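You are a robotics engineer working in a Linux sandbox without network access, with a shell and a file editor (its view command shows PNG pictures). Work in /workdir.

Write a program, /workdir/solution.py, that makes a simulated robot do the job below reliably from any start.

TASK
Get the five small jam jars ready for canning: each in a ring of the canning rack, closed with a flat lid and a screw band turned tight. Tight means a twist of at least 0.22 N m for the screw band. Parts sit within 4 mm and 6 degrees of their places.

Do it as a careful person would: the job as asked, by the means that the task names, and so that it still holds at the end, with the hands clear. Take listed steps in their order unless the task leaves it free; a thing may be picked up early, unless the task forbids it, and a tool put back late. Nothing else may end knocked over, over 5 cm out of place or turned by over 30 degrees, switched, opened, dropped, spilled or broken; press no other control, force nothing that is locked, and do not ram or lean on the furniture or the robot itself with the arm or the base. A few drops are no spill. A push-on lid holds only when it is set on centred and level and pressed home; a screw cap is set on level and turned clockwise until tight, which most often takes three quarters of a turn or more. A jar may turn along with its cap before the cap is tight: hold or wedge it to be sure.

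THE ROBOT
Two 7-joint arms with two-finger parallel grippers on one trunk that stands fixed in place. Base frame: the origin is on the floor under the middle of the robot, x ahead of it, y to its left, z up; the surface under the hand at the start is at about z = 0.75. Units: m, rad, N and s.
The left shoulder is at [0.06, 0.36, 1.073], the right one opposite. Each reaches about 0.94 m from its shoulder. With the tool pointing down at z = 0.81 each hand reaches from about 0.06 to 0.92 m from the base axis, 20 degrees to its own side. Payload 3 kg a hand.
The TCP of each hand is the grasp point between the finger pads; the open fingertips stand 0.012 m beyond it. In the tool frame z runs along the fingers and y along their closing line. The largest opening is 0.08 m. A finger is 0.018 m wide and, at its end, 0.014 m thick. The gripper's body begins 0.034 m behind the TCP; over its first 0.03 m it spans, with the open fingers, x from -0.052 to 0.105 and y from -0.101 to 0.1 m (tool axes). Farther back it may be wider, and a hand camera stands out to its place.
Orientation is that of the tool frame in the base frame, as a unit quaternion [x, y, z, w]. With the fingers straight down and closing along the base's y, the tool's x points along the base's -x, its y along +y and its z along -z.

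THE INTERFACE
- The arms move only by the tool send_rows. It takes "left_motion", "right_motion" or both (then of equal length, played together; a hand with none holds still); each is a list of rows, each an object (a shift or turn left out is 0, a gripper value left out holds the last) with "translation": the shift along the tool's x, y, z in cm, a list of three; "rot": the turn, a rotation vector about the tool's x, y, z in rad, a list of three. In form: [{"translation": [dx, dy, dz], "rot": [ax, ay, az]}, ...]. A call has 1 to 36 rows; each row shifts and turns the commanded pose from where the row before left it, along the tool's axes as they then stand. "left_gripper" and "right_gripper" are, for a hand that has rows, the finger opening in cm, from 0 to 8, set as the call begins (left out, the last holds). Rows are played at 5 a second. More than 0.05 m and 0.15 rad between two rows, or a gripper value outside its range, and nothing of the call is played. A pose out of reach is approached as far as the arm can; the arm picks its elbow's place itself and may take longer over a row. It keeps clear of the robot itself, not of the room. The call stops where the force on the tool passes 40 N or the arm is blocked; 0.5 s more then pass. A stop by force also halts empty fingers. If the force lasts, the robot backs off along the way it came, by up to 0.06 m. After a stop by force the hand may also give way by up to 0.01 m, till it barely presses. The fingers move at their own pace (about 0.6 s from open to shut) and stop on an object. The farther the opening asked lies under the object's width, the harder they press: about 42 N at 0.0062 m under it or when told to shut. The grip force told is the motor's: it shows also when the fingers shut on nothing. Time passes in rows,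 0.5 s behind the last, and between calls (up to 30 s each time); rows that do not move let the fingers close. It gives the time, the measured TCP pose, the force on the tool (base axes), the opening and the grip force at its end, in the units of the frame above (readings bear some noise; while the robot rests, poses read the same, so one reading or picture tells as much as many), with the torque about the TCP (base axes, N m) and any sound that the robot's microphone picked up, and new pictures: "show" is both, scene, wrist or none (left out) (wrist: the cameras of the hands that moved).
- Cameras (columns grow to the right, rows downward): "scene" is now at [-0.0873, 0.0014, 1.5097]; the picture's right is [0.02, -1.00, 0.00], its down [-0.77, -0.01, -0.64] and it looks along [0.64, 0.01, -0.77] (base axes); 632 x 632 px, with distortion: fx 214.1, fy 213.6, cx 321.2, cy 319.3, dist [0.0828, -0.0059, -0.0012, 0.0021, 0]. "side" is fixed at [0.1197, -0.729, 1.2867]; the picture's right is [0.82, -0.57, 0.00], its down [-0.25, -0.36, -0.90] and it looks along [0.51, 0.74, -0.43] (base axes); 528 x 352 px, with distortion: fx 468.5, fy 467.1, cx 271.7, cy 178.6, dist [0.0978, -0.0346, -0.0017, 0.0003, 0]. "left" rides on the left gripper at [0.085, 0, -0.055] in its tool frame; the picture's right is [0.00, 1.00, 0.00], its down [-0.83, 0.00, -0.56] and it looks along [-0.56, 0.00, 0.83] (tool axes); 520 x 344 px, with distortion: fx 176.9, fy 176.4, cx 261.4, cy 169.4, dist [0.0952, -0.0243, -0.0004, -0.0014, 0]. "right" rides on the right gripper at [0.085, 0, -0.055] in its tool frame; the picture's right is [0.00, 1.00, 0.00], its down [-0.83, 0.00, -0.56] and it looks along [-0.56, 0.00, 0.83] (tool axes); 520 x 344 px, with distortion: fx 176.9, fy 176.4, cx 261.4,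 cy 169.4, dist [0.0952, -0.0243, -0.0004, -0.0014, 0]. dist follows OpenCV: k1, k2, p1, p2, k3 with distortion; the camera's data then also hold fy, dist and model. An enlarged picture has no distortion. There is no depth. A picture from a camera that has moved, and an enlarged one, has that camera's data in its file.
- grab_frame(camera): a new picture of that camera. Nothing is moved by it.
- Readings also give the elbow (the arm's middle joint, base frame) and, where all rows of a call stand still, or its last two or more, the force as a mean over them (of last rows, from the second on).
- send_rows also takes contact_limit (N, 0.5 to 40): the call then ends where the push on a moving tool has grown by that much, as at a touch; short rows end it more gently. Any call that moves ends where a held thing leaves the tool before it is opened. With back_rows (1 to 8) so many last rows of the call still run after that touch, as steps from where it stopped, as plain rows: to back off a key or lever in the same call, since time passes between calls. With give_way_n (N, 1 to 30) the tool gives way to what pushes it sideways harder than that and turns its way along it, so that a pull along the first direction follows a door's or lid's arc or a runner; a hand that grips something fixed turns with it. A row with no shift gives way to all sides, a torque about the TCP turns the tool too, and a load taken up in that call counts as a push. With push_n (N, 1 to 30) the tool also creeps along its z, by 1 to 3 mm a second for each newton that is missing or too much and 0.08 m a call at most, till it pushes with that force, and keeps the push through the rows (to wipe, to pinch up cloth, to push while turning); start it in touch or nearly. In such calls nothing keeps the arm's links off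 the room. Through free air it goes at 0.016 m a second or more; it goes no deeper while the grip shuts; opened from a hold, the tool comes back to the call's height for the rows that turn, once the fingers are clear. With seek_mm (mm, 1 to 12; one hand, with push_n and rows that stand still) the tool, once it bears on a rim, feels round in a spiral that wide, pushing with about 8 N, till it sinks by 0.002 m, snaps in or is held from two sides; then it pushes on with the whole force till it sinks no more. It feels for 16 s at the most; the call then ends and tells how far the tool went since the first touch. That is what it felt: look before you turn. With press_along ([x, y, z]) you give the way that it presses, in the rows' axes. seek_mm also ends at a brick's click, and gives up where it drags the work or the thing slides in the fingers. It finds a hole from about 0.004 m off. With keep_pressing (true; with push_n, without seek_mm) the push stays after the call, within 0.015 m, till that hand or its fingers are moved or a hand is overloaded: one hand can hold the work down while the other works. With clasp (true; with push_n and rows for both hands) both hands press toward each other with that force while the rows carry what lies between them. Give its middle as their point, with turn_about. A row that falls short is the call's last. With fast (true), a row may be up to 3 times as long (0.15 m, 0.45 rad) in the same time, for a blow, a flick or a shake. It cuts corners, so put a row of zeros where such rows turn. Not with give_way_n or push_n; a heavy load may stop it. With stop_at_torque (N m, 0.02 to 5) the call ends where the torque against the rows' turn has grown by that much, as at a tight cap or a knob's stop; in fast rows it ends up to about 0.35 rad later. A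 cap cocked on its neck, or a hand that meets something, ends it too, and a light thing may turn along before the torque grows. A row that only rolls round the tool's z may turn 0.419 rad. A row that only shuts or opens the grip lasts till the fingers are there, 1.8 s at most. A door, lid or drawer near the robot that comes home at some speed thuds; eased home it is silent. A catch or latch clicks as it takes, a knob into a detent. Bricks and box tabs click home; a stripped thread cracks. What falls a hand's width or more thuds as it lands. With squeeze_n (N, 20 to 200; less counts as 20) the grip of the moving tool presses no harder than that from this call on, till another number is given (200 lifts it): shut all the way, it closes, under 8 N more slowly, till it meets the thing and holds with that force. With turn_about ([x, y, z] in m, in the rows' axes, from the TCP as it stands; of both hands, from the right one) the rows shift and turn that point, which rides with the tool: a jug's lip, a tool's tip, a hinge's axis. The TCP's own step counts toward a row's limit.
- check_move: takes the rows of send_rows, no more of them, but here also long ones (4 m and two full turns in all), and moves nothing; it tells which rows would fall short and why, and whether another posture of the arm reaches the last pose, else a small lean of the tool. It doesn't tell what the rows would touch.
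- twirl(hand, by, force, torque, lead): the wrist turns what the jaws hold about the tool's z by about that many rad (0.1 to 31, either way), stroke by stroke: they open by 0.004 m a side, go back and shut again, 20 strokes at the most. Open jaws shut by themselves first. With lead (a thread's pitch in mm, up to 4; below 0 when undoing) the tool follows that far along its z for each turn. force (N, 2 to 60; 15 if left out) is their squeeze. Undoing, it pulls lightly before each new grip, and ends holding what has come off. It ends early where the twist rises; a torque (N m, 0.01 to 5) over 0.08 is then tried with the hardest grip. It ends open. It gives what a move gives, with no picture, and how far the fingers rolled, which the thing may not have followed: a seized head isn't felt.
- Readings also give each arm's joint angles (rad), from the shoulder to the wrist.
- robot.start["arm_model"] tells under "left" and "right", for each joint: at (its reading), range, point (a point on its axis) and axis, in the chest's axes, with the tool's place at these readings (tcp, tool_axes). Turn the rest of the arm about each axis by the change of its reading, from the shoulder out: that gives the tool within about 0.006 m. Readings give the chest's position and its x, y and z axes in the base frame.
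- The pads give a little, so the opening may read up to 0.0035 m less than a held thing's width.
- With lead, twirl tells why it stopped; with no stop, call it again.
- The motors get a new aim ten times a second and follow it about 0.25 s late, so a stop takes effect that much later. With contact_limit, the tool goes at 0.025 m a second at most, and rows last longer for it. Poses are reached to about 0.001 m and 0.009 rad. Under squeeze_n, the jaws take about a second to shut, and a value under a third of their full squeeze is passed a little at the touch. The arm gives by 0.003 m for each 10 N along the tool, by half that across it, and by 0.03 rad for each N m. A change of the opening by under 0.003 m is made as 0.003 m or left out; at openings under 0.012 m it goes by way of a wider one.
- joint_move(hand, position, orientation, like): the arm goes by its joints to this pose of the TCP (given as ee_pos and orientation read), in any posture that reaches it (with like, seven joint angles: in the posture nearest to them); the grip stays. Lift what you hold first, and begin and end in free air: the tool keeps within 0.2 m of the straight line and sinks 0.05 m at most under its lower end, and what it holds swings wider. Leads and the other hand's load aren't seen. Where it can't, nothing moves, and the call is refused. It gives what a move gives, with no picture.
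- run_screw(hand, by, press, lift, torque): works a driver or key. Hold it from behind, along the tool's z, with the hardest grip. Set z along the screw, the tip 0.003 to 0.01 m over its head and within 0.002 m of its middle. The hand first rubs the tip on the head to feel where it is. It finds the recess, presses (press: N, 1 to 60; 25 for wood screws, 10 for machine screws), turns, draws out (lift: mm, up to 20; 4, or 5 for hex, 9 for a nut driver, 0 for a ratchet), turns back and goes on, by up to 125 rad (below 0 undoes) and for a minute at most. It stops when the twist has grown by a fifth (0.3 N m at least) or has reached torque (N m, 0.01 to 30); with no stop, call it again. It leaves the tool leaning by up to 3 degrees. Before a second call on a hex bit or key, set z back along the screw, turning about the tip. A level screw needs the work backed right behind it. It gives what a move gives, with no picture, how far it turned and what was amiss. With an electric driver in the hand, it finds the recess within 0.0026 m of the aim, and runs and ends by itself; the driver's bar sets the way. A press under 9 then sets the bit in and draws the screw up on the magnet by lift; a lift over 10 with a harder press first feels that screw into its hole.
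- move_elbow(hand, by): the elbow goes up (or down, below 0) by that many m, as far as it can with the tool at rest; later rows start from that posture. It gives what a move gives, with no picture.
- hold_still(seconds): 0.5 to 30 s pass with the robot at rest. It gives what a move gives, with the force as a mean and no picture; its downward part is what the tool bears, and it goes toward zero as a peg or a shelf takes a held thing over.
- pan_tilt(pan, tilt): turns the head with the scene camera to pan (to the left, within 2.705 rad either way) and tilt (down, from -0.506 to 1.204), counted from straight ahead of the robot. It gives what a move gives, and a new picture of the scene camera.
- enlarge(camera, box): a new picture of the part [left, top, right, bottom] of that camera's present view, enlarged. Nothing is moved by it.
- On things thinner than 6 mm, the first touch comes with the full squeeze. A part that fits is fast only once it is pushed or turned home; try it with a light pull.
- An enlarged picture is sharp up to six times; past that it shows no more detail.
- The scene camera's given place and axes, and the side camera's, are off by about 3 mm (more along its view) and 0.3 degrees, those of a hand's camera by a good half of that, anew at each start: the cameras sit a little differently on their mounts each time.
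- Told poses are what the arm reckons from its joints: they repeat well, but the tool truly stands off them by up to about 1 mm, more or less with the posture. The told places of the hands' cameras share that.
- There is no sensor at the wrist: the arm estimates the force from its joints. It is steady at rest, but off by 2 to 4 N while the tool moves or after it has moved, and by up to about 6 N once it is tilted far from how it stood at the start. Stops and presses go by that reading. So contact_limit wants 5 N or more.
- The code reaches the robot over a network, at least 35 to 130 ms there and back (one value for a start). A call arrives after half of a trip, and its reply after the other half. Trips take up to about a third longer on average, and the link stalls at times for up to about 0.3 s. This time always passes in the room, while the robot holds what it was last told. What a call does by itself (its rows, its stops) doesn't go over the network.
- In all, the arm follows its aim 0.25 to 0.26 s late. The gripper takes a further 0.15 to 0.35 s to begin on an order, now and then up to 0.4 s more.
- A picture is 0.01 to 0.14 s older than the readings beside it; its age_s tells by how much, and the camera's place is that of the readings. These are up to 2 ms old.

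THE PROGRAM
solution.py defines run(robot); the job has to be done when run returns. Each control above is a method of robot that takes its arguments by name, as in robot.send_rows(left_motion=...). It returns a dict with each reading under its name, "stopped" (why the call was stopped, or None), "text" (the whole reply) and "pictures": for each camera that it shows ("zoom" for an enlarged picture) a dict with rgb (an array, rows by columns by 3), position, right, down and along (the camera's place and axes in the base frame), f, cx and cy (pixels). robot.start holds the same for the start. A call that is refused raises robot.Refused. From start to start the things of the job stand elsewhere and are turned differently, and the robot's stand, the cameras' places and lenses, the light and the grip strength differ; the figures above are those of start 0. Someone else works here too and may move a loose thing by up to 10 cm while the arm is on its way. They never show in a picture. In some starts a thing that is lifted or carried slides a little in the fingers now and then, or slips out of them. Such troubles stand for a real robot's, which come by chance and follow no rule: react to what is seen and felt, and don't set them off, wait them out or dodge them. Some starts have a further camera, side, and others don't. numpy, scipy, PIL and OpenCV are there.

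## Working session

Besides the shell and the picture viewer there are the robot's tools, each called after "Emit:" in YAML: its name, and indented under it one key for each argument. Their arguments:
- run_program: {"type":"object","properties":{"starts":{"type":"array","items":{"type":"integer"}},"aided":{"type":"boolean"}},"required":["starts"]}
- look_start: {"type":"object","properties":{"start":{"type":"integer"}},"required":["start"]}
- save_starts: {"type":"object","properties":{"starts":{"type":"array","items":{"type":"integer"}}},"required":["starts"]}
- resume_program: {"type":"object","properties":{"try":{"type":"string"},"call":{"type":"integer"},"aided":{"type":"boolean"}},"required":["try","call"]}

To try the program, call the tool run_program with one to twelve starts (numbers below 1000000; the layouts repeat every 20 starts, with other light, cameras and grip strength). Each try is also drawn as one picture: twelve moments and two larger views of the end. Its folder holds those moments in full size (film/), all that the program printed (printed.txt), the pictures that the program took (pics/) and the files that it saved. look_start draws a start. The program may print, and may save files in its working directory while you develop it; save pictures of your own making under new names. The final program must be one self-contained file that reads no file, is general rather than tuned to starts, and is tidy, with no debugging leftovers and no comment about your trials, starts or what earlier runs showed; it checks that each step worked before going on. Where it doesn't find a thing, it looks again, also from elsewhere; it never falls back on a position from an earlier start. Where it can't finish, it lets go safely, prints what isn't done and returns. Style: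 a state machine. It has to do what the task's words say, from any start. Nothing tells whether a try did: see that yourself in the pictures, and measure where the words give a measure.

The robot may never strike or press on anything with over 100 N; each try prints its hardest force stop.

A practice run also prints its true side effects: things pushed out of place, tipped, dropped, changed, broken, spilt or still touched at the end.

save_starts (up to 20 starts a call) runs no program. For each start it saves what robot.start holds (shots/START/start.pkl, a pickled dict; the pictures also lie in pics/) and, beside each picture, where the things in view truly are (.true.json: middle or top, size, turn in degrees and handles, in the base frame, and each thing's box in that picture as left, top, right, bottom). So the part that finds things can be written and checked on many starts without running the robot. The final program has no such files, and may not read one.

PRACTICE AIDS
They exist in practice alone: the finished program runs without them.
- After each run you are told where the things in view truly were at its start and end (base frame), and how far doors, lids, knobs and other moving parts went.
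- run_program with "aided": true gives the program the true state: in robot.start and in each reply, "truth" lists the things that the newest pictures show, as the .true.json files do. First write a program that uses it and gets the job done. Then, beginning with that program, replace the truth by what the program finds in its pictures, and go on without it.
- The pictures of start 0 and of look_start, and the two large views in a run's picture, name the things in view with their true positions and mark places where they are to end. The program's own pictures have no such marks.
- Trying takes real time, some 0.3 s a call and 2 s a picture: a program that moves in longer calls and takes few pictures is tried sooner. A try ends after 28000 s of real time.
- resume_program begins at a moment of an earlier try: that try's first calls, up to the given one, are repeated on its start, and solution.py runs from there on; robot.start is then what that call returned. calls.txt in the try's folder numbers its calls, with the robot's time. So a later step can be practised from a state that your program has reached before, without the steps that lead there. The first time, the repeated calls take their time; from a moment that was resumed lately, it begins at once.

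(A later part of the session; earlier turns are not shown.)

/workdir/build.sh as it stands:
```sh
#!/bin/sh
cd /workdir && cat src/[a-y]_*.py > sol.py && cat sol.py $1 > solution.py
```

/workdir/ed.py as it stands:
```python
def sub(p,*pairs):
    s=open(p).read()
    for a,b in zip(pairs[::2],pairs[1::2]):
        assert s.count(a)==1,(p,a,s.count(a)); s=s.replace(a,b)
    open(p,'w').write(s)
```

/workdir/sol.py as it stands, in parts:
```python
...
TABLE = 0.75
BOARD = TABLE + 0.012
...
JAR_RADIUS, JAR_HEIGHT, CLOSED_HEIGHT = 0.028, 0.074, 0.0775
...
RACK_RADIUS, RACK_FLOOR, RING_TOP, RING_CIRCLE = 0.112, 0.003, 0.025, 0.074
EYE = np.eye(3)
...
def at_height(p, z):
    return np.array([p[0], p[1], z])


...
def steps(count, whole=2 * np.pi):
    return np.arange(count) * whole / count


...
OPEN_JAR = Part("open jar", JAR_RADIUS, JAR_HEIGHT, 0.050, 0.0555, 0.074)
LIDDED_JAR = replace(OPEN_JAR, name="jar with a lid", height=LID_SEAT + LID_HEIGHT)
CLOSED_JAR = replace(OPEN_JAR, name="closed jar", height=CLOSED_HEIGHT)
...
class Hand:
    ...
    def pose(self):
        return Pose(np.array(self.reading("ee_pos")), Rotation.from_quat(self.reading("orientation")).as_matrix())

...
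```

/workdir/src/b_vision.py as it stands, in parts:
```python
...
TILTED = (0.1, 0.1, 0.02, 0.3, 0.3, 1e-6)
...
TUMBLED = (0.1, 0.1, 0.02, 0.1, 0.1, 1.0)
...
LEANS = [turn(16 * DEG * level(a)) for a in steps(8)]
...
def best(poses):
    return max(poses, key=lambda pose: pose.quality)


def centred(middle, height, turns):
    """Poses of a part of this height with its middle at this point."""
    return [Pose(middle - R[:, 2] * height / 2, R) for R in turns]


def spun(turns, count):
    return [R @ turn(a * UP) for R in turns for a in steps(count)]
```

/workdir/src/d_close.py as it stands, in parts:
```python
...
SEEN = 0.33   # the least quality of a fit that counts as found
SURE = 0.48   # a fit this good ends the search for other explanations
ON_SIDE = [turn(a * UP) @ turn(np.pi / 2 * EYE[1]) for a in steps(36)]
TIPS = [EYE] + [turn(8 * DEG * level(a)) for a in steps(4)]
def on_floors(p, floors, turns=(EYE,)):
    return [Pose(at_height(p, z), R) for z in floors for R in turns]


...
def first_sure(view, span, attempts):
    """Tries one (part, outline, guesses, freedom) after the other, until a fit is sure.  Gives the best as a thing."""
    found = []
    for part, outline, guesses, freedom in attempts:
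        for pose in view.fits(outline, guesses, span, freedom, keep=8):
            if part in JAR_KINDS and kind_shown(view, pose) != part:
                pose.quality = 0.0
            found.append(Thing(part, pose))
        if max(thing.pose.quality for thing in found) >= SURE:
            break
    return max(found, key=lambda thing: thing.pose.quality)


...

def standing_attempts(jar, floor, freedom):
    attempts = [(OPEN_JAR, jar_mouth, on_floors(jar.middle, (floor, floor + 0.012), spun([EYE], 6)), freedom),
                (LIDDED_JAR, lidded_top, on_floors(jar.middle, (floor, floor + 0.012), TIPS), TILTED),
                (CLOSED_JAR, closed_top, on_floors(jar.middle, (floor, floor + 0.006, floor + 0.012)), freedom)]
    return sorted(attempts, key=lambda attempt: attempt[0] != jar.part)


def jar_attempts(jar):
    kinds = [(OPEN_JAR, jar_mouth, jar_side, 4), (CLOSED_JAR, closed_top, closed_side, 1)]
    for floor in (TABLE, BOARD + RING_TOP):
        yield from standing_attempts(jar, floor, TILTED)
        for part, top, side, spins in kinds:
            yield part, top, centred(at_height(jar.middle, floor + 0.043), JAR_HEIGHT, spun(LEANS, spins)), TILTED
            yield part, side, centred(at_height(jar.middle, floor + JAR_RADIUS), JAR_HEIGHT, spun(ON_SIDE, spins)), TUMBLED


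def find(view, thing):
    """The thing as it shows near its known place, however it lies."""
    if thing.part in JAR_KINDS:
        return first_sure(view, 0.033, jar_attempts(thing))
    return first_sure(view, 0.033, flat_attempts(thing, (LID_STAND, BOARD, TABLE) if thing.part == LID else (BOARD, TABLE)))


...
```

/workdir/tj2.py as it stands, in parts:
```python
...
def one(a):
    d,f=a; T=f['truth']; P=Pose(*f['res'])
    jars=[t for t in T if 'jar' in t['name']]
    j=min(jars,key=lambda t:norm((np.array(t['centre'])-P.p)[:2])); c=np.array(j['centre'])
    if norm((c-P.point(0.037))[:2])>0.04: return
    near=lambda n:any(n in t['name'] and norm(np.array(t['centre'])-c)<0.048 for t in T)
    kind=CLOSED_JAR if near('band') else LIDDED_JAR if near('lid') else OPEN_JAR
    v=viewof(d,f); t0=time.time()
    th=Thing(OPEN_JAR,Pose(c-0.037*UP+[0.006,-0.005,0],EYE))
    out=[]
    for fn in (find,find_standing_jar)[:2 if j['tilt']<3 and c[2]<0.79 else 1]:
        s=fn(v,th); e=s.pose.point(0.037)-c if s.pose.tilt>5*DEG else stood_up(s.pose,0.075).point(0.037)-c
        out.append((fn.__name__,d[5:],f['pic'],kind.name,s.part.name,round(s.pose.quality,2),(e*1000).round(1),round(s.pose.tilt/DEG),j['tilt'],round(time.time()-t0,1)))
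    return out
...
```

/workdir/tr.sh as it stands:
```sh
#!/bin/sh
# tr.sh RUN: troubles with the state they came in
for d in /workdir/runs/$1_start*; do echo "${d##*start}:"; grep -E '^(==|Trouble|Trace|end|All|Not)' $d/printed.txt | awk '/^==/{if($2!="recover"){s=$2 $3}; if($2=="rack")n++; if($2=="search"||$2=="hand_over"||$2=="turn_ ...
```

```bash
cd /workdir && python3 - <<'E'
from ed import sub
s=open('src/d_close.py').read()
a=s.index('def standing_attempts'); b=s.index('def find(view')
s=s[:a]+'''def standing_attempts(jar, floor, freedom):
    attempts = [(OPEN_JAR, jar_mouth, on_floors(jar.middle, [floor], spun([EYE], 12)), freedom),
                (LIDDED_JAR, lidded_top, on_floors(jar.middle, [floor], TIPS), TILTED),
                (CLOSED_JAR, closed_top, on_floors(jar.middle, [floor, floor + 0.006]), freedom)]
    return sorted(attempts, key=lambda attempt: attempt[0] != jar.part)


def jar_attempts(jar):
    for floor in sorted((TABLE, BOARD, BOARD + RING_TOP), key=lambda z: abs(z - jar.pose.p[2])):
        leaning, lying = (at_height(jar.middle, floor + z) for z in (0.043, JAR_RADIUS))
        yield from standing_attempts(jar, floor, TILTED)
        yield OPEN_JAR, jar_mouth, centred(leaning, JAR_HEIGHT, spun(LEANS, 4)), TILTED
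        yield OPEN_JAR, jar_side, centred(lying, JAR_HEIGHT, spun(ON_SIDE[::2], 4)), TUMBLED
        yield CLOSED_JAR, closed_top, centred(leaning, JAR_HEIGHT, LEANS), TILTED
        yield CLOSED_JAR, closed_side, centred(lying, JAR_HEIGHT, ON_SIDE), TUMBLED


'''+s[b:]
s=s.replace("for a in steps(36)]","for a in steps(72)]")
open('src/d_close.py','w').write(s)
E
./build.sh dev.py; sed -i 's/th=Thing(OPEN_JAR,Pose(c-0.037\*UP+/th=Thing(OPEN_JAR,Pose(c-(0.037 if j["tilt"]<45 else 0.028)*UP+/' tj2.py; timeout 570 python3 tj2.py '013_start60' '013_start64' '017_*' 2>&1 | tail -40
```

```text
find 013_start60 59 closed jar open jar 0.27 [-6.4 13.2 -2.8] 16 57 25.1
find 013_start60 63 closed jar closed jar 0.43 [ 1.   1.8 -8.9] 89 90 23.6
find 017_start82 95 closed jar closed jar 0.48 [-1.4 -1.   8.6] 1 0 25.5
find 017_start82 105 closed jar closed jar 0.47 [-1.5 -0.9  8.9] 1 0 28.4
find 017_start82 110 closed jar closed jar 0.46 [-1.1 -0.7  8.4] 1 0 28.0
find 017_start82 115 closed jar closed jar 0.48 [-1.1 -0.9  8.5] 1 0 28.5
find 017_start82 120 closed jar closed jar 0.47 [-1.1 -1.1  8.6] 1 0 28.5
find 017_start82 125 closed jar closed jar 0.49 [-1.3 -0.8  8.6] 1 0 9.3
find 017_start82 130 closed jar closed jar 0.46 [-0.8 -0.9  8.3] 1 0 26.3
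find 017_start88 118 closed jar closed jar 0.39 [-0.8  1.1  8.4] 0 0 27.9
find_standing_jar 017_start88 118 closed jar closed jar 0.39 [-0.8  1.2  8.5] 0 0 28.2
find 017_start91 5 open jar open jar 0.73 [ 6.1  1.3 -4.2] 0 0 0.3
find_standing_jar 017_start91 5 open jar open jar 0.71 [ 6.   1.4 -3.9] 0 0 0.8
find 017_start91 83 jar with a lid jar with a lid 0.6 [ -0.8 -10.8   2.3] 7 0 0.7
find_standing_jar 017_start91 83 jar with a lid jar with a lid 0.6 [-0.3 -6.1  2. ] 0 0 1.0
find 017_start91 88 jar with a lid jar with a lid 0.61 [ -0.7 -11.    2.3] 7 0 0.6
find_standing_jar 017_start91 88 jar with a lid jar with a lid 0.61 [-0.2 -6.3  2. ] 0 0 1.1
find 017_start91 93 jar with a lid jar with a lid 0.61 [ -0.8 -11.1   2.3] 7 0 0.6
find_standing_jar 017_start91 93 jar with a lid jar with a lid 0.61 [-0.3 -6.5  2. ] 0 0 0.9
find 017_start91 98 jar with a lid jar with a lid 0.57 [ -0.7 -10.8   2.5] 7 0 0.8
find_standing_jar 017_start91 98 jar with a lid jar with a lid 0.57 [-0.2 -6.1  2.2] 0 0 1.1
find 017_start91 103 jar with a lid jar with a lid 0.58 [ -0.6 -11.1   2.4] 7 0 0.7
find_standing_jar 017_start91 103 jar with a lid jar with a lid 0.58 [-0.1 -6.4  2.1] 0 0 1.1
find 017_start91 108 jar with a lid jar with a lid 0.61 [ -0.7 -10.9   2.5] 7 0 0.7
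find_standing_jar 017_start91 108 jar with a lid jar with a lid 0.61 [-0.2 -6.3  2.2] 0 0 1.1
find 017_start91 113 jar with a lid jar with a lid 0.62 [ -0.8 -11.1   2.5] 7 0 0.7
find_standing_jar 017_start91 113 jar with a lid jar with a lid 0.62 [-0.3 -6.4  2.2] 0 0 1.1
find 017_start91 118 jar with a lid jar with a lid 0.58 [ -0.5 -10.7   2.2] 7 0 0.7
find_standing_jar 017_start91 118 jar with a lid jar with a lid 0.58 [-0.1 -6.   1.9] 0 0 1.1
find 017_start91 123 jar with a lid jar with a lid 0.59 [ -0.5 -10.7   2.2] 7 0 0.8
find_standing_jar 017_start91 123 jar with a lid jar with a lid 0.59 [-0.1 -6.   1.9] 0 0 1.1
find 017_start91 128 jar with a lid jar with a lid 0.58 [ -0.9 -11.    2.7] 7 0 0.7
find_standing_jar 017_start91 128 jar with a lid jar with a lid 0.58 [-0.3 -6.3  2.4] 0 0 1.0
204 mean time 6.21813725490196
```

```bash
cd /workdir && python3 - <<'E'
from ed import sub
sub('src/d_close.py','''SURE = 0.48   # a fit this good ends the search for other explanations
''','',
'''        if max(thing.pose.quality for thing in found) >= SURE:
''','''        if any(thing.pose.quality > (0.55 if thing.part == OPEN_JAR else 0.44) for thing in found):
''',
"Tries one (part, outline, guesses, freedom) after the other, until a fit is sure.  Gives the best as a thing.",
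"Tries one (part, outline, guesses, freedom) after the other, until a fit leaves no doubt.  Gives the best.")
E
./build.sh dev.py; grep -n SURE src/*.py
```

```text
(no output)
```

Emit:
run_program:
  starts: [100,102,104,106,108,109,111,112,113,115,116,119]
  aided: true

```text
start 100: the program did not end by itself; ended at 19618 s after 10481 calls; force stops 0; side effects: none; picture: runs/018_start100/film.png
truly, at the start (base frame, m): canning rack middle [0.707, 0.088, 0.774], turned -92.0 degrees; small jam jar middle [0.788, 0.277, 0.799], turned 178.0 degrees; flat lid middle [0.547, 0.001, 0.781], turned -92.0 degrees; small jam jar middle [0.645, 0.357, 0.799], turned -65.0 degrees; flat lid middle [0.545, -0.074, 0.781], turned -92.0 degrees; small jam jar middle [0.764, 0.551, 0.777], turned 177.0 degrees; flat lid middle [0.542, -0.149, 0.781], turned -92.0 degrees; small jam jar middle [0.684, 0.266, 0.799], turned 35.0 degrees; flat lid middle [0.54, -0.224, 0.781], turned -92.0 degrees; small jam jar middle [0.542, 0.152, 0.799], turned -96.0 degrees; flat lid middle [0.538, -0.299, 0.781], turned -92.0 degrees; screw band middle [0.776, -0.104, 0.769], turned -92.0 degrees; screw band middle [0.752, -0.225, 0.769], turned -2.0 degrees; screw band middle [0.637, -0.352, 0.766], turned 73.0 degrees; screw band middle [0.619, -0.129, 0.769], turned -158.0 degrees; screw band middle [0.737, -0.341, 0.769], turned -113.0 degrees
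truly, at the end (base frame, m): canning rack middle [0.71, 0.081, 0.774], turned -90.0 degrees; small jam jar middle [0.651, 0.038, 0.803], turned 131.0 degrees; flat lid middle [0.784, 0.08, 0.84], turned 102.0 degrees; small jam jar middle [0.733, 0.012, 0.803], turned 36.0 degrees; flat lid middle [0.734, 0.15, 0.84], turned 100.0 degrees; small jam jar middle [0.652, 0.125, 0.803], turned -100.0 degrees; flat lid middle [0.733, 0.012, 0.84], turned 77.0 degrees; small jam jar middle [0.734, 0.151, 0.803], turned 176.0 degrees; flat lid middle [0.651, 0.038, 0.84], turned -70.0 degrees; small jam jar middle [0.785, 0.08, 0.803], turned 66.0 degrees; flat lid middle [0.652, 0.125, 0.84], turned -151.0 degrees; screw band middle [0.733, 0.012, 0.836], turned -147.0 degrees; screw band middle [0.651, 0.038, 0.836], turned 103.0 degrees; screw band middle [0.734, 0.151, 0.836], turned -70.0 degrees; screw band middle [0.785, 0.08, 0.836], turned 173.0 degrees; screw band middle [0.652, 0.125, 0.836], turned -68.0 degrees
t19573 r n3 gripper=6.8 p[413.1,-48.,849.6] F[1.9, 1.3, -1.6] w67.9 q-0.1,0.0 
    #10459 t19575 r n6 contact_limit=7.0 p[412.,-47.1,826.3] F[1.8, 1.6, -1.0] w67.9 q-0.1,-0.0 
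    #10460 t19576 r n1  p[412.9,-48.4,826.2] F[1.7, 0.9, -0.8] w67.9 q-0.1,-0.0 
    #10461 t19578 r n1 gripper=0.0 p[412.4,-48.3,826.1] F[0.9, 1.8, -2.2] w53.6 q-0.1,-0.0 
    #10462 t19579 r n3  p[412.9,-49.1,850.2] F[0.5, 0.9, -5.5] w53.6 q-0.1,-0.0 
    #10463 t19583 r n15  p[651.3,124.6,875.2] F[0.3, 0.8, -3.8] w53.6 q-0.1,-0.0 
  fit pic1591 closed_top q0.59 p[651.2,125.1,799.1] tilt0.6 err [0.7,-0.4,0.1] tt0
  inhand closed jar p[-0.2,0.1,76.1] was[-0.6,0.,76.1] tilt[-0.3 -0.6  0. ]
    #10465 t19585 r n1  p[651.,124.2,867.1] F[1.2, 2.4, -3.4] w53.6 q-0.1,-0.1 
    #10466 t19588 r n9 contact_limit=7.0 p[651.5,124.1,842.2] F[0.6, 0.5, -3.3] w53.6 q-0.1,-0.0 stopped in row 9 (right hand): TOUCH, as far along as the tool got stopped in row 9 (right hand)=the force on the tool changed by as much as was asked; the commanded pose now lies on the row's line, as far along as the tool got
    #10467 t19589 r n1 gripper=6.8 p[651.6,124.3,842.3] F[0.2, 1.0, -1.7] w67.6 q-0.1,-0.0 
    #10468 t19591 r n1  p[650.7,124.5,881.5] F[1.3, 2.3, -2.4] w67.6 q-0.1,-0.0 
== survey #10468 t19591
    #10469 t19592 r n4  p[650.8,124.2,940.2] F[2.0, 0.4, -2.3] w67.6 q-0.1,-0.0 
    #10470 t19596 joint_move right p[319.4,-579.9,999.9] q-0.1 
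  survey pic1594 rack[708.5,78.1] q0.29 racked5
== inspect #10473 t19596
    #10474 t19603 joint_move left p[713.8,75.8,1012.] q-0.2 
    #10475 t19604 l n1 gripper=8.0 p[714.,76.3,1012.] F[-1.7, -2.7, -2.0] w80.0 q-0.2,-0.1 
  fit pic1595 closed_top q0.43 p[778.2,80.4,766.2] tilt4.7 err [-1.2,-0.6,-0.1] tt0
  fit pic1595 closed_top q0.45 p[731.9,150.5,768.8] tilt1.4 err [-1.2,-2.,2.8] tt0
  fit pic1595 closed_top q0.21 p[654.,106.9,776.4] tilt12.5 err [-1.,-3.3,8.7] tt0
  fit pic1595 closed_top q0.56 p[650.3,37.4,768.] tilt1.3 err [0.8,-0.1,2.] tt0
  fit pic1595 closed_top q0.57 p[734.9,9.7,765.6] tilt0.9 err [1.4,-1.4,-0.4] tt0
== fetch_jar #10476 t19604
  plan closed jar right tilt0 roll-44 cost0.34 stretch0.675
    #10477 t19609 joint_move left p[319.8,580.6,999.5] q-0.1 
    #10478 t19614 joint_move right p[649.2,121.,940.2] q0.0 
    #10479 t19615 r n1 gripper=7.4 p[648.4,121.9,912.2] F[0.5, 1.2, -2.1] w73.8 q0.0,0.0 
  fit pic1596 closed_top q0.59 p[651.5,123.2,767.3] tilt0.4 err [-0.1,-1.6,1.3] tt0
  plan closed jar right tilt0 roll-44 cost1.09 stretch0.678

start 102: the program ran to its end; ended at 1893 s after 898 calls; force stops 0; side effects: none; picture: runs/018_start102/film.png
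truly, at the start (base frame, m): canning rack middle [0.705, 0.081, 0.774], turned -90.0 degrees; small jam jar middle [0.788, 0.245, 0.799], turned 81.0 degrees; flat lid middle [0.548, -0.011, 0.781], turned -90.0 degrees; small jam jar middle [0.616, 0.552, 0.777], turned -178.0 degrees; flat lid middle [0.548, -0.086, 0.781], turned -90.0 degrees; small jam jar middle [0.745, 0.56, 0.777], turned -7.0 degrees; flat lid middle [0.548, -0.161, 0.781], turned -90.0 degrees; small jam jar middle [0.606, 0.263, 0.799], turned 45.0 degrees; flat lid middle [0.548, -0.236, 0.781], turned -90.0 degrees; small jam jar middle [0.552, 0.356, 0.799], turned -51.0 degrees; flat lid middle [0.548, -0.311, 0.781], turned -90.0 degrees; screw band middle [0.776, -0.151, 0.769], turned 28.0 degrees; screw band middle [0.773, -0.293, 0.769], turned 76.0 degrees; screw band middle [0.747, -0.386, 0.757], turned -17.0 degrees; screw band middle [0.668, -0.083, 0.769], turned 162.0 degrees; screw band middle [0.636, -0.214, 0.769], turned -118.0 degrees
truly, at the end (base frame, m): canning rack middle [0.705, 0.081, 0.774], turned -90.0 degrees; small jam jar middle [0.728, 0.152, 0.803], turned 149.0 degrees; flat lid middle [0.779, 0.081, 0.84], turned 37.0 degrees; small jam jar middle [0.645, 0.039, 0.803], turned 14.0 degrees; flat lid middle [0.728, 0.012, 0.84], turned 176.0 degrees; small jam jar middle [0.414, 0.003, 0.787], turned -157.0 degrees; flat lid middle [0.729, 0.152, 0.84], turned 36.0 degrees; small jam jar middle [0.778, 0.08, 0.803], turned 126.0 degrees; flat lid middle [0.645, 0.039, 0.84], turned 57.0 degrees; small jam jar middle [0.728, 0.011, 0.803], turned 154.0 degrees; flat lid middle [0.414, 0.004, 0.824], turned -114.0 degrees; screw band middle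 [0.728, 0.152, 0.836], turned -101.0 degrees; screw band middle [0.645, 0.039, 0.836], turned -18.0 degrees; screw band middle [0.414, 0.003, 0.82], turned 136.0 degrees; screw band middle [0.778, 0.08, 0.836], turned 6.0 degrees; screw band middle [0.728, 0.011, 0.836], turned -83.0 degrees

start 104: the program ran to its end; ended at 4288 s after 2359 calls; force stops 0; side effects: none; picture: runs/018_start104/film.png
truly, at the start (base frame, m): canning rack middle [0.76, 0.039, 0.774], turned -91.0 degrees; small jam jar middle [0.835, 0.243, 0.799], turned -99.0 degrees; flat lid middle [0.602, -0.05, 0.781], turned -91.0 degrees; small jam jar middle [0.536, 0.178, 0.792], turned -125.0 degrees; flat lid middle [0.6, -0.125, 0.781], turned -91.0 degrees; small jam jar middle [0.847, 0.338, 0.799], turned 79.0 degrees; flat lid middle [0.599, -0.2, 0.781], turned -91.0 degrees; small jam jar middle [0.683, 0.204, 0.799], turned 104.0 degrees; flat lid middle [0.597, -0.275, 0.781], turned -91.0 degrees; small jam jar middle [0.666, 0.418, 0.799], turned -47.0 degrees; flat lid middle [0.596, -0.35, 0.781], turned -91.0 degrees; screw band middle [0.825, -0.164, 0.769], turned -177.0 degrees; screw band middle [0.856, -0.285, 0.769], turned 92.0 degrees; screw band middle [0.793, -0.376, 0.769], turned 37.0 degrees; screw band middle [0.71, -0.139, 0.769], turned 96.0 degrees; screw band middle [0.687, -0.259, 0.769], turned -179.0 degrees
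truly, at the end (base frame, m): canning rack middle [0.76, 0.039, 0.774], turned -91.0 degrees; small jam jar middle [0.783, -0.031, 0.803], turned -27.0 degrees; flat lid middle [0.835, 0.037, 0.84], turned 81.0 degrees; small jam jar middle [0.835, 0.037, 0.803], turned 7.0 degrees; flat lid middle [0.786, 0.108, 0.84], turned 68.0 degrees; small jam jar middle [0.847, 0.338, 0.799], turned 79.0 degrees; flat lid middle [0.783, -0.032, 0.84], turned 47.0 degrees; small jam jar middle [0.785, 0.108, 0.803], turned -151.0 degrees; flat lid middle [0.412, -0.048, 0.824], turned -178.0 degrees; small jam jar middle [0.411, -0.048, 0.787], turned 138.0 degrees; flat lid middle [0.596, -0.35, 0.781], turned -91.0 degrees; screw band middle [0.783, -0.031, 0.836], turned -1.0 degrees; screw band middle [0.856, -0.285, 0.769], turned 92.0 degrees; screw band middle [0.411, -0.048, 0.82], turned 87.0 degrees; screw band middle [0.835, 0.037, 0.836], turned 0.0 degrees; screw band middle [0.785, 0.108, 0.836], turned 74.0 degrees

start 106: the program ran to its end; ended at 1556 s after 778 calls; force stops 0; side effects: none; picture: runs/018_start106/film.png
truly, at the start (base frame, m): canning rack middle [0.708, -0.036, 0.774], turned -92.0 degrees; small jam jar middle [0.728, 0.134, 0.799], turned 14.0 degrees; flat lid middle [0.548, -0.121, 0.781], turned -92.0 degrees; small jam jar middle [0.706, 0.341, 0.799], turned -90.0 degrees; flat lid middle [0.545, -0.196, 0.781], turned -92.0 degrees; small jam jar middle [0.45, 0.145, 0.777], turned 94.0 degrees; flat lid middle [0.542, -0.271, 0.781], turned -92.0 degrees; small jam jar middle [0.627, 0.164, 0.799], turned -129.0 degrees; flat lid middle [0.539, -0.346, 0.781], turned -92.0 degrees; small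 jam jar middle [0.615, 0.34, 0.799], turned -137.0 degrees; flat lid middle [0.536, -0.421, 0.781], turned -92.0 degrees; screw band middle [0.776, -0.228, 0.769], turned -92.0 degrees; screw band middle [0.612, -0.326, 0.769], turned 180.0 degrees; screw band middle [0.66, -0.479, 0.765], turned -81.0 degrees; screw band middle [0.636, -0.243, 0.769], turned -21.0 degrees; screw band middle [0.772, -0.506, 0.757], turned -46.0 degrees
truly, at the end (base frame, m): canning rack middle [0.708, -0.036, 0.774], turned -92.0 degrees; small jam jar middle [0.729, -0.107, 0.803], turned 96.0 degrees; flat lid middle [0.783, -0.039, 0.84], turned 17.0 degrees; small jam jar middle [0.706, 0.341, 0.799], turned -90.0 degrees; flat lid middle [0.733, 0.034, 0.84], turned 62.0 degrees; small jam jar middle [0.783, -0.038, 0.803], turned -76.0 degrees; flat lid middle [0.728, -0.107, 0.84], turned 51.0 degrees; small jam jar middle [0.733, 0.034, 0.803], turned -33.0 degrees; flat lid middle [0.424, -0.06, 0.824], turned -158.0 degrees; small jam jar middle [0.425, -0.059, 0.787], turned 70.0 degrees; flat lid middle [0.536, -0.421, 0.781], turned -92.0 degrees; screw band middle [0.425, -0.059, 0.82], turned -47.0 degrees; screw band middle [0.733, 0.034, 0.836], turned 73.0 degrees; screw band middle [0.729, -0.107, 0.836], turned -115.0 degrees; screw band middle [0.783, -0.038, 0.836], turned 174.0 degrees; screw band middle [0.772, -0.506, 0.757], turned -46.0 degrees

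start 108: the simulator could not run this start; take another

start 109: the program did not end by itself; ended at 19407 s after 10473 calls; force stops 0; side effects: jam jar3 is still touched; picture: runs/018_start109/film.png
truly, at the start (base frame, m): canning rack middle [0.705, 0.181, 0.774], turned -90.0 degrees; small jam jar middle [0.712, 0.373, 0.799], turned -75.0 degrees; flat lid middle [0.548, 0.089, 0.781], turned -90.0 degrees; small jam jar middle [0.74, 0.456, 0.799], turned -101.0 degrees; flat lid middle [0.548, 0.014, 0.781], turned -90.0 degrees; small jam jar middle [0.713, 0.551, 0.799], turned -114.0 degrees; flat lid middle [0.548, -0.061, 0.781], turned -90.0 degrees; small jam jar middle [0.601, 0.356, 0.799], turned 130.0 degrees; flat lid middle [0.548, -0.136, 0.781], turned -90.0 degrees; small jam jar middle [0.445, 0.354, 0.777], turned 92.0 degrees; flat lid middle [0.548, -0.211, 0.781], turned -90.0 degrees; screw band middle [0.78, -0.009, 0.769], turned -90.0 degrees; screw band middle [0.702, -0.281, 0.757], turned 65.0 degrees; screw band middle [0.677, -0.142, 0.769], turned -90.0 degrees; screw band middle [0.645, -0.03, 0.769], turned 47.0 degrees; screw band middle [0.794, -0.285, 0.757], turned -171.0 degrees
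truly, at the end (base frame, m): canning rack middle [0.706, 0.179, 0.774], turned -90.0 degrees; small jam jar middle [0.728, 0.25, 0.803], turned 47.0 degrees; flat lid middle [0.78, 0.18, 0.84], turned 65.0 degrees; small jam jar middle [0.647, 0.136, 0.803], turned 0.0 degrees; flat lid middle [0.73, 0.109, 0.84], turned 50.0 degrees; small jam jar middle [0.411, -0.048, 0.811], turned -84.0 degrees; flat lid middle [0.728, 0.249, 0.84], turned 92.0 degrees; small jam jar middle [0.73, 0.108, 0.803], turned -143.0 degrees; flat lid middle [0.647, 0.135, 0.84], turned 85.0 degrees; small jam jar middle [0.78, 0.18, 0.803], turned -100.0 degrees; flat lid middle [0.411, -0.049, 0.848], turned 33.0 degrees; screw band middle [0.728, 0.25, 0.836], turned 179.0 degrees; screw band middle [0.647, 0.136, 0.836], turned -106.0 degrees; screw band middle [0.73, 0.108, 0.836], turned 159.0 degrees; screw band middle [0.78, 0.18, 0.836], turned -143.0 degrees; screw band middle [0.411, -0.049, 0.845], turned 123.0 degrees
.,76.2] tilt[-0.3  0.3 -0. ]
    #10450 t19361 l n1  p[645.7,222.5,867.1] F[2.0, 1.4, -0.8] w54.0 q-0.6,-0.8 
    #10451 t19362 l n1  p[646.6,222.2,867.9] F[2.1, 1.0, -1.8] w54.0 q-0.6,-0.8 
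    #10452 t19363 l n1  p[646.4,223.3,866.9] F[2.4, 1.1, -1.8] w54.0 q-0.6,-0.8 
    #10453 t19364 l n1  p[646.1,222.,867.3] F[2.5, 1.0, -1.8] w54.0 q-0.6,-0.8 
    #10454 t19367 l n9 contact_limit=7.0 p[646.9,222.8,842.] F[1.5, -1.2, -2.3] w54.0 q-0.6,-0.8 stopped in row 9 (left hand): TOUCH, as far along as the tool got stopped in row 9 (left hand)=the force on the tool changed by as much as was asked; the commanded pose now lies on the row's line, as far along as the tool got
    #10455 t19368 l n1 gripper=6.8 p[647.,222.7,842.2] F[1.4, -1.2, 0.0] w67.8 q-0.6,-0.8 
    #10456 t19369 l n1  p[646.9,222.9,881.3] F[2.2, -0.7, -0.9] w67.8 q-0.6,-0.8 
== survey #10456 t19369
    #10457 t19371 l n4  p[646.8,223.,940.8] F[3.0, 0.8, -1.5] w67.8 q-0.7,-0.7 
    #10458 t19374 joint_move left p[319.5,579.9,999.8] q-0.1 
  survey pic1510 rack[708.3,178.8] q0.26 racked5
== inspect #10461 t19374
    #10462 t19383 joint_move left p[714.2,176.5,1012.1] q-0.3 
    #10463 t19384 l n1 gripper=8.0 p[714.6,178.6,1012.9] F[0.9, -1.0, -0.7] w79.8 q-0.3,-0.1 
  fit pic1511 closed_top q0.50 p[776.5,178.6,769.] tilt0.9 err [-2.6,-0.6,3.] tt0
  fit pic1511 closed_top q0.56 p[724.6,249.,769.] tilt1.6 err [-1.5,-1.7,2.9] tt0
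  fit pic1511 closed_top q0.20 p[643.8,208.5,781.8] tilt9.6 err [-4.,-2.9,14.9] tt0
  fit pic1511 closed_top q0.36 p[647.,130.4,763.4] tilt3.0 err [0.9,-2.,-2.7] tt0
  fit pic1511 closed_top q0.44 p[729.4,110.2,768.4] tilt1.3 err [-2.,1.3,2.3] tt0
== fetch_jar #10464 t19384
  plan closed jar left tilt0 roll108 cost0.37 stretch0.519
    #10465 t19389 l n12 gripper=7.4 p[648.7,222.5,912.3] F[1.1, 0.3, -1.9] w73.9 q-0.4,0.9 
  fit pic1512 closed_top q0.52 p[644.8,221.2,767.2] tilt1.2 err [-0.8,-1.3,1.2] tt0
  plan closed jar left tilt0 roll108 cost1.01 stretch0.517
    #10467 t19392 l n3 gripper=7.4 p[646.8,222.1,861.8] F[2.4, -0.5, 0.0] w73.9 q-0.4,0.9 
    #10468 t19396 l n11 contact_limit=7.0 p[645.9,220.8,811.5] F[2.4, 0.0, -1.0] w73.9 q-0.4,0.9 
    #10469 t19397 l n1  p[646.9,221.8,812.6] F[2.5, -0.7, -0.3] w73.9 q-0.4,0.9 
    #10470 t19398 l n1  p[645.8,221.6,811.6] F[3.4, -0.7, -0.4] w73.9 q-0.4,0.9 
    #10471 t19400 l n1 gripper=0.0 p[645.8,221.9,811.5] F[3.3, -0.5, -0.4] w55.2 q-0.4,0.9 
    #10472 t19401 l n3  p[646.2,221.2,836.] F[1.9, 0.8, -3.4] w55.2 q-0.4,0.9

start 111: the simulator could not run this start; take another

start 112: the program ran to its end; ended at 16673 s after 9247 calls; force stops 0; side effects: none; picture: runs/018_start112/film.png
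truly, at the start (base frame, m): canning rack middle [0.761, -0.004, 0.774], turned -90.0 degrees; small jam jar middle [0.771, 0.173, 0.799], turned -1.0 degrees; flat lid middle [0.605, -0.097, 0.781], turned -90.0 degrees; small jam jar middle [0.678, 0.302, 0.799], turned 74.0 degrees; flat lid middle [0.605, -0.172, 0.781], turned -90.0 degrees; small jam jar middle [0.834, 0.275, 0.799], turned -52.0 degrees; flat lid middle [0.606, -0.247, 0.781], turned -90.0 degrees; small jam jar middle [0.662, 0.187, 0.799], turned -38.0 degrees; flat lid middle [0.606, -0.322, 0.781], turned -90.0 degrees; small jam jar middle [0.629, 0.387, 0.799], turned -16.0 degrees; flat lid middle [0.607, -0.397, 0.781], turned -90.0 degrees; screw band middle [0.79, -0.177, 0.769], turned 83.0 degrees; screw band middle [0.733, -0.376, 0.769], turned 0.0 degrees; screw band middle [0.736, -0.501, 0.757], turned -32.0 degrees; screw band middle [0.697, -0.224, 0.769], turned -176.0 degrees; screw band middle [0.848, -0.442, 0.767], turned -155.0 degrees
truly, at the end (base frame, m): canning rack middle [0.762, -0.004, 0.774], turned -90.0 degrees; small jam jar middle [0.785, -0.075, 0.803], turned 114.0 degrees; flat lid middle [0.837, -0.003, 0.84], turned 80.0 degrees; small jam jar middle [0.785, 0.067, 0.803], turned -133.0 degrees; flat lid middle [0.785, -0.075, 0.84], turned 83.0 degrees; small jam jar middle [0.703, 0.039, 0.803], turned 7.0 degrees; flat lid middle [0.785, 0.067, 0.84], turned 137.0 degrees; small jam jar middle [0.837, -0.003, 0.803], turned 83.0 degrees; flat lid middle [0.703, -0.048, 0.84], turned -35.0 degrees; small jam jar middle [0.703, -0.048, 0.803], turned -51.0 degrees; flat lid middle [0.702, 0.039, 0.84], turned 58.0 degrees; screw band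 middle [0.785, -0.075, 0.836], turned 37.0 degrees; screw band middle [0.785, 0.067, 0.836], turned -30.0 degrees; screw band middle [0.703, -0.048, 0.836], turned 134.0 degrees; screw band middle [0.837, -0.003, 0.836], turned 71.0 degrees; screw band middle [0.703, 0.039, 0.836], turned 12.0 degrees

start 113: the program ran to its end; ended at 1604 s after 812 calls; force stops 0; side effects: none; picture: runs/018_start113/film.png
truly, at the start (base frame, m): canning rack middle [0.717, 0.195, 0.774], turned -91.0 degrees; small jam jar middle [0.78, 0.374, 0.799], turned -116.0 degrees; flat lid middle [0.559, 0.105, 0.781], turned -91.0 degrees; small jam jar middle [0.781, 0.455, 0.799], turned 92.0 degrees; flat lid middle [0.558, 0.03, 0.781], turned -91.0 degrees; small jam jar middle [0.458, 0.389, 0.777], turned -91.0 degrees; flat lid middle [0.557, -0.045, 0.781], turned -91.0 degrees; small jam jar middle [0.682, 0.387, 0.799], turned 135.0 degrees; flat lid middle [0.556, -0.12, 0.781], turned -91.0 degrees; small jam jar middle [0.588, 0.503, 0.799], turned -63.0 degrees; flat lid middle [0.555, -0.195, 0.781], turned -91.0 degrees; screw band middle [0.754, 0.0, 0.769], turned -21.0 degrees; screw band middle [0.776, -0.089, 0.769], turned -171.0 degrees; screw band middle [0.713, -0.288, 0.757], turned -90.0 degrees; screw band middle [0.667, -0.011, 0.769], turned -128.0 degrees; screw band middle [0.68, -0.101, 0.769], turned -14.0 degrees
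truly, at the end (base frame, m): canning rack middle [0.717, 0.195, 0.774], turned -91.0 degrees; small jam jar middle [0.74, 0.125, 0.803], turned 6.0 degrees; flat lid middle [0.792, 0.194, 0.84], turned 49.0 degrees; small jam jar middle [0.429, -0.043, 0.787], turned 77.0 degrees; flat lid middle [0.742, 0.265, 0.84], turned 90.0 degrees; small jam jar middle [0.792, 0.194, 0.803], turned 150.0 degrees; flat lid middle [0.74, 0.124, 0.84], turned 90.0 degrees; small jam jar middle [0.742, 0.266, 0.803], turned -102.0 degrees; flat lid middle [0.656, 0.151, 0.84], turned 91.0 degrees; small jam jar middle [0.657, 0.152, 0.803], turned 38.0 degrees; flat lid middle [0.429, -0.043, 0.824], turned -26.0 degrees; screw band middle [0.74, 0.125, 0.836], turned -177.0 degrees; screw band middle [0.429, -0.043, 0.82], turned -76.0 degrees; screw band middle [0.657, 0.152, 0.836], turned 148.0 degrees; screw band middle [0.792, 0.194, 0.836], turned 121.0 degrees; screw band middle [0.742, 0.266, 0.836], turned -96.0 degrees

start 115: the program did not end by itself; ended at 20145 s after 10582 calls; force stops 0; side effects: none; picture: runs/018_start115/film.png
truly, at the start (base frame, m): canning rack middle [0.792, 0.073, 0.774], turned -86.0 degrees; small jam jar middle [0.779, 0.291, 0.799], turned 159.0 degrees; flat lid middle [0.598, -0.011, 0.781], turned -90.0 degrees; small jam jar middle [0.686, 0.389, 0.799], turned -58.0 degrees; flat lid middle [0.598, -0.086, 0.781], turned -90.0 degrees; small jam jar middle [0.757, 0.562, 0.777], turned 4.0 degrees; flat lid middle [0.598, -0.161, 0.781], turned -90.0 degrees; small jam jar middle [0.692, 0.246, 0.799], turned -92.0 degrees; flat lid middle [0.598, -0.236, 0.781], turned -90.0 degrees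; small jam jar middle [0.584, 0.41, 0.799], turned 21.0 degrees; flat lid middle [0.598, -0.311, 0.781], turned -90.0 degrees; screw band middle [0.774, -0.15, 0.769], turned 94.0 degrees; screw band middle [0.854, -0.305, 0.769], turned -1.0 degrees; screw band middle [0.655, -0.398, 0.757], turned 144.0 degrees; screw band middle [0.677, -0.152, 0.769], turned 33.0 degrees; screw band middle [0.715, -0.296, 0.769], turned 93.0 degrees
truly, at the end (base frame, m): canning rack middle [0.8, 0.068, 0.774], turned -86.0 degrees; small jam jar middle [0.819, 0.139, 0.803], turned -123.0 degrees; flat lid middle [0.875, 0.074, 0.84], turned 47.0 degrees; small jam jar middle [0.743, 0.021, 0.803], turned 12.0 degrees; flat lid middle [0.827, -0.002, 0.84], turned 165.0 degrees; small jam jar middle [0.414, -0.048, 0.787], turned 127.0 degrees; flat lid middle [0.819, 0.139, 0.84], turned 54.0 degrees; small jam jar middle [0.875, 0.074, 0.803], turned -3.0 degrees; flat lid middle [0.742, 0.021, 0.84], turned 62.0 degrees; small jam jar middle [0.827, -0.002, 0.803], turned -153.0 degrees; flat lid middle [0.414, -0.048, 0.824], turned -57.0 degrees; screw band middle [0.743, 0.021, 0.836], turned 9.0 degrees; screw band middle [0.414, -0.048, 0.82], turned 107.0 degrees; screw band middle [0.827, -0.002, 0.836], turned -152.0 degrees; screw band middle [0.875, 0.074, 0.836], turned -86.0 degrees; screw band middle [0.819, 0.139, 0.836], turned 29.0 degrees
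,1.0 
    #10556 t20089 l n3  p[740.7,106.6,836.9] F[2.7, 1.7, -1.3] w55.2 q-0.4,1.1 
    #10557 t20094 l n20  p[409.6,-49.3,820.8] F[2.7, 1.1, -2.4] w55.2 q-0.2,1.1 
    #10558 t20097 l n10 contact_limit=6.0 p[410.3,-50.,796.8] F[3.1, 1.0, -1.6] w55.2 q-0.2,1.0 stopped in row 10 (left hand): TOUCH, as far along as the tool got stopped in row 10 (left hand)=the force on the tool changed by as much as was asked; the commanded pose now lies on the row's line, as far along as the tool got
    #10559 t20099 l n1 gripper=7.4 p[410.4,-50.1,797.] F[3.0, 1.3, 0.3] w74.2 q-0.2,1.0 
    #10560 t20100 l n3  p[410.6,-50.4,846.2] F[3.1, 2.1, -0.4] w74.2 q-0.3,1.1 
    #10561 t20102 l n4  p[410.5,-50.6,940.8] F[2.8, 1.7, 0.2] w74.2 q-0.3,1.2 
    #10562 t20106 joint_move left p[319.8,580.1,999.8] q-0.1 
    #10563 t20109 joint_move right p[409.7,-49.6,939.6] q0.1 
    #10564 t20110 r n3 gripper=8.0 p[410.2,-50.1,873.7] F[0.1, -2.7, 1.1] w80.0 q0.1,-0.0 
  fit pic1527 closed_top q0.61 p[410.1,-49.9,751.8] tilt0.0 err [0.1,0.1,1.8] tt0
== screw #10565 t20110
    #10566 t20113 r n1 gripper=6.6 p[410.2,-50.,863.2] F[0.2, -2.3, 0.5] w66.0 q0.1,0.0 
    #10567 t20115 r n8  p[409.6,-50.7,863.2] F[0.4, -3.2, -0.6] w66.0 q0.4,-3.1 
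    #10568 t20116 r n1 gripper=6.6 p[410.9,-49.1,862.8] F[-1.0, -2.8, -1.5] w66.0 q0.4,-3.0 
  fit pic1528 band_top q0.58 p[411.4,-49.,814.4] tilt0.5 err [1.3,1.,1.9] tt0
    #10570 t20118 r n1 gripper=6.6 p[410.9,-49.1,851.1] F[0.3, -1.5, 0.7] w66.0 q0.4,-3.0 
    #10571 t20120 r n6 contact_limit=7.0 p[410.9,-48.7,829.6] F[-0.1, -3.1, 0.4] w66.0 q0.3,-3.0 
    #10572 t20122 r n1 gripper=0.0 p[411.3,-49.2,829.7] F[-0.3, -2.1, -0.6] w53.2 q0.3,-3.0 
    #10573 t20128 r n26 push_n=10.0 p[412.4,-47.3,826.2] F[-0.1, -0.7, 10.9] w53.2 q-0.2,0.2 
    #10574 t20130 r n1  p[412.1,-48.2,826.5] F[1.3, -1.0, 4.0] w53.2 q-0.2,0.2 
    #10575 t20132 r n1 gripper=6.6 p[412.,-48.3,826.5] F[-0.4, -3.4, -0.3] w66.2 q-0.2,0.2 
== tighten #10575 t20132
    #10576 t20133 r n1 gripper=6.6 p[410.6,-50.4,860.4] F[0.5, -1.9, -0.7] w66.2 q-0.2,0.2 
    #10577 t20135 r n5  p[410.5,-49.5,861.2] F[0.0, -2.2, 0.5] w66.2 q0.0,-1.5 
    #10578 t20136 r n1 gripper=6.6 p[412.,-49.7,862.5] F[-0.6, -2.9, -0.7] w66.2 q0.0,-1.4 
  fit pic1529 band_top q0.61 p[414.9,-47.4,814.4] tilt0.4 err [0.8,0.6,1.9] tt0
    #10580 t20141 l n20 gripper=8.0 p[427.2,91.4,881.1] F[1.3, 2.3, 0.3] w80.0 q-0.7,-2.9 
    #10581 t20143 r n1 gripper=6.8 p[415.7,-47.1,849.] F[-0.5, -1.4, -0.3] w66.2 q0.0,-1.5

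start 116: the program ran to its end; ended at 9262 s after 4920 calls; force stops 0; side effects: none; picture: runs/018_start116/film.png
truly, at the start (base frame, m): canning rack middle [0.717, 0.043, 0.774], turned -93.0 degrees; small jam jar middle [0.777, 0.208, 0.799], turned 169.0 degrees; flat lid middle [0.555, -0.041, 0.781], turned -93.0 degrees; small jam jar middle [0.781, 0.378, 0.799], turned -167.0 degrees; flat lid middle [0.551, -0.116, 0.781], turned -93.0 degrees; small jam jar middle [0.765, 0.476, 0.793], turned -148.0 degrees; flat lid middle [0.547, -0.191, 0.781], turned -93.0 degrees; small jam jar middle [0.663, 0.22, 0.799], turned -132.0 degrees; flat lid middle [0.543, -0.265, 0.781], turned -93.0 degrees; small jam jar middle [0.622, 0.441, 0.799], turned -44.0 degrees; flat lid middle [0.539, -0.34, 0.781], turned -93.0 degrees; screw band middle [0.767, -0.158, 0.769], turned -173.0 degrees; screw band middle [0.647, -0.422, 0.757], turned 136.0 degrees; screw band middle [0.778, -0.426, 0.757], turned 41.0 degrees; screw band middle [0.67, -0.18, 0.769], turned -93.0 degrees; screw band middle [0.661, -0.324, 0.769], turned 110.0 degrees
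truly, at the end (base frame, m): canning rack middle [0.719, 0.047, 0.774], turned -95.0 degrees; small jam jar middle [0.748, 0.116, 0.803], turned -77.0 degrees; flat lid middle [0.793, 0.041, 0.84], turned 67.0 degrees; small jam jar middle [0.419, -0.036, 0.777], turned -134.0 degrees; flat lid middle [0.748, 0.116, 0.84], turned 74.0 degrees; small jam jar middle [0.673, 0.085, 0.809], turned -148.0 degrees; flat lid middle [0.735, -0.024, 0.84], turned 19.0 degrees; small jam jar middle [0.793, 0.041, 0.803], turned -19.0 degrees; flat lid middle [0.444, -0.062, 0.777], turned 46.0 degrees; small jam jar middle [0.735, -0.025, 0.803], turned -18.0 degrees; flat lid middle [0.69, 0.065, 0.835], turned 11.0 degrees; screw band middle [0.442, -0.06, 0.777], turned 46.0 degrees; screw band middle [0.735, -0.025, 0.836], turned 62.0 degrees; screw band middle [0.689, 0.067, 0.833], turned -65.0 degrees; screw band middle [0.793, 0.041, 0.836], turned 160.0 degrees; screw band middle [0.748, 0.116, 0.836], turned -55.0 degrees

start 119: the simulator could not run this start; take another
```

```bash
cd /workdir; ./tr.sh 018 | cut -c1-130 | head -90; du -sh runs/018*; df -h /workdir | tail -1
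```

```text
100:
102:
  2 rack#242 the closed jar is not where it was
  5 fetch_jar#582 the fingers met something at the open jar
  5 fetch_jar#599 the fingers met something at the open jar
  5 fetch_jar#615 the fingers met something at the open jar
  5 search#631
  5 fetch_jar#649 the open jar is not where it was
  5 fetch_jar#663 the fingers met something at the open jar
  6 rack#774 the rack is not where it was
  7 rack#891 the rack is not where it was
  Not done: 1 of the jars are not closed a
  end 898 1892.5 3747
104:
  6 rack#633 the rack is not where it was
  7 rack#683 the rack is not where it was
  10 rack#885 the rack is not where it was
  17 rack#1414 the jar does not go into its ring
  20 rack#1639 the rack is not where it was
  21 rack#1689 the rack is not where it was
  29 rack#2302 the rack is not where it was
  30 rack#2352 the rack is not where it was
  Not done: 2 of the jars are not closed a
  end 2359 4287.6 8144
106:
  1 fetch_jar#122 the jar is not where it stood
  4 rack#465 the rack is not where it was
  5 rack#520 the rack is not where it was
  6 rack#570 the rack is not where it was
  7 rack#621 the rack is not where it was
  8 rack#671 the rack is not where it was
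  9 rack#721 the rack is not where it was
  10 rack#771 the rack is not where it was
  Not done: 2 of the jars are not closed a
  end 778 1556.4 3090
108:
109:
  2 hand_over#289
  58 rack#4628 the jar does not go into its ring
111:
112:
  4 hand_over#541
  4 take_band#545 the right hand did not get through: None
  4 survey#548 the right hand did not get through: None
  4 survey#551 the right hand did not get through: None
  4 survey#554 the right hand did not get through: None
  4 survey#557 the right hand did not get through: None
  4 survey#560 the right hand did not get through: None
  4 survey#563 the right hand did not get through: None
  Traceback (most recent call last):
  122 survey#9242 it found no way there; nothing moved
  Not done: 1 of the jars are not closed a
  end 9247 16673.0 24034
113:
  0 hand_over#37
  0 check_lid#55 the lid sits askew
  0 put_lid#61 the lid has moved in the fingers
  0 check_lid#80 the lid sits askew
  0 put_lid#89 the jar is not where it stood
  5 rack#638 the rack is not where it was
  6 rack#696 the rack is not where it was
  7 rack#753 the rack is not where it was
  8 rack#805 the rack is not where it was
  Not done: 1 of the jars are not closed a
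  end 812 1603.7 3191
115:
  2 rack#220 the jar does not go into its ring
  5 fetch_jar#549 the fingers met something at the open jar
  5 fetch_jar#565 the fingers met something at the open jar
  5 fetch_jar#581 the fingers met something at the open jar
  5 search#598
  5 fetch_jar#616 the open jar is not where it was
  5 hand_over#667
  55 rack#4485 the jar does not go into its ring
  65 rack#5251 the jar does not go into its ring
116:
  2 check_lid#276 the lid sits askew
  23 rack#1900 the left hand did not get through: stopped in row 3 (left hand): the held thing left the tool; the commanded p
  23 rack#1900 the closed jar has slipped out
  26 tighten#2215 the right hand did not get through: stopped in row 5 (right hand): the held thing left the tool; the commanded
  29 rack#2438 the jar does not go into its ring
  45 tighten#3667 the right hand did not get through: stopped in row 5 (right hand): the held thing left the tool; the commanded
  60 fetch_jar#4830 the left hand did not get through: stopped in row 5 (left hand): the held thing left the tool; the commanded p
  61 rack#4900 the closed jar has moved in the fingers
  Not done: 2 of the jars are not closed a
  end 4920 9261.9 16001
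119:
503M	runs/018_start100
49M	runs/018_start102
111M	runs/018_start104
39M	runs/018_start106
8.8M	runs/018_start108
451M	runs/018_start109
11M	runs/018_start111
429M	runs/018_start112
47M	runs/018_start113
461M	runs/018_start115
234M	runs/018_start116
603M	runs/018_start119
/dev/vda        252G  5.2G   76G   7% /
```

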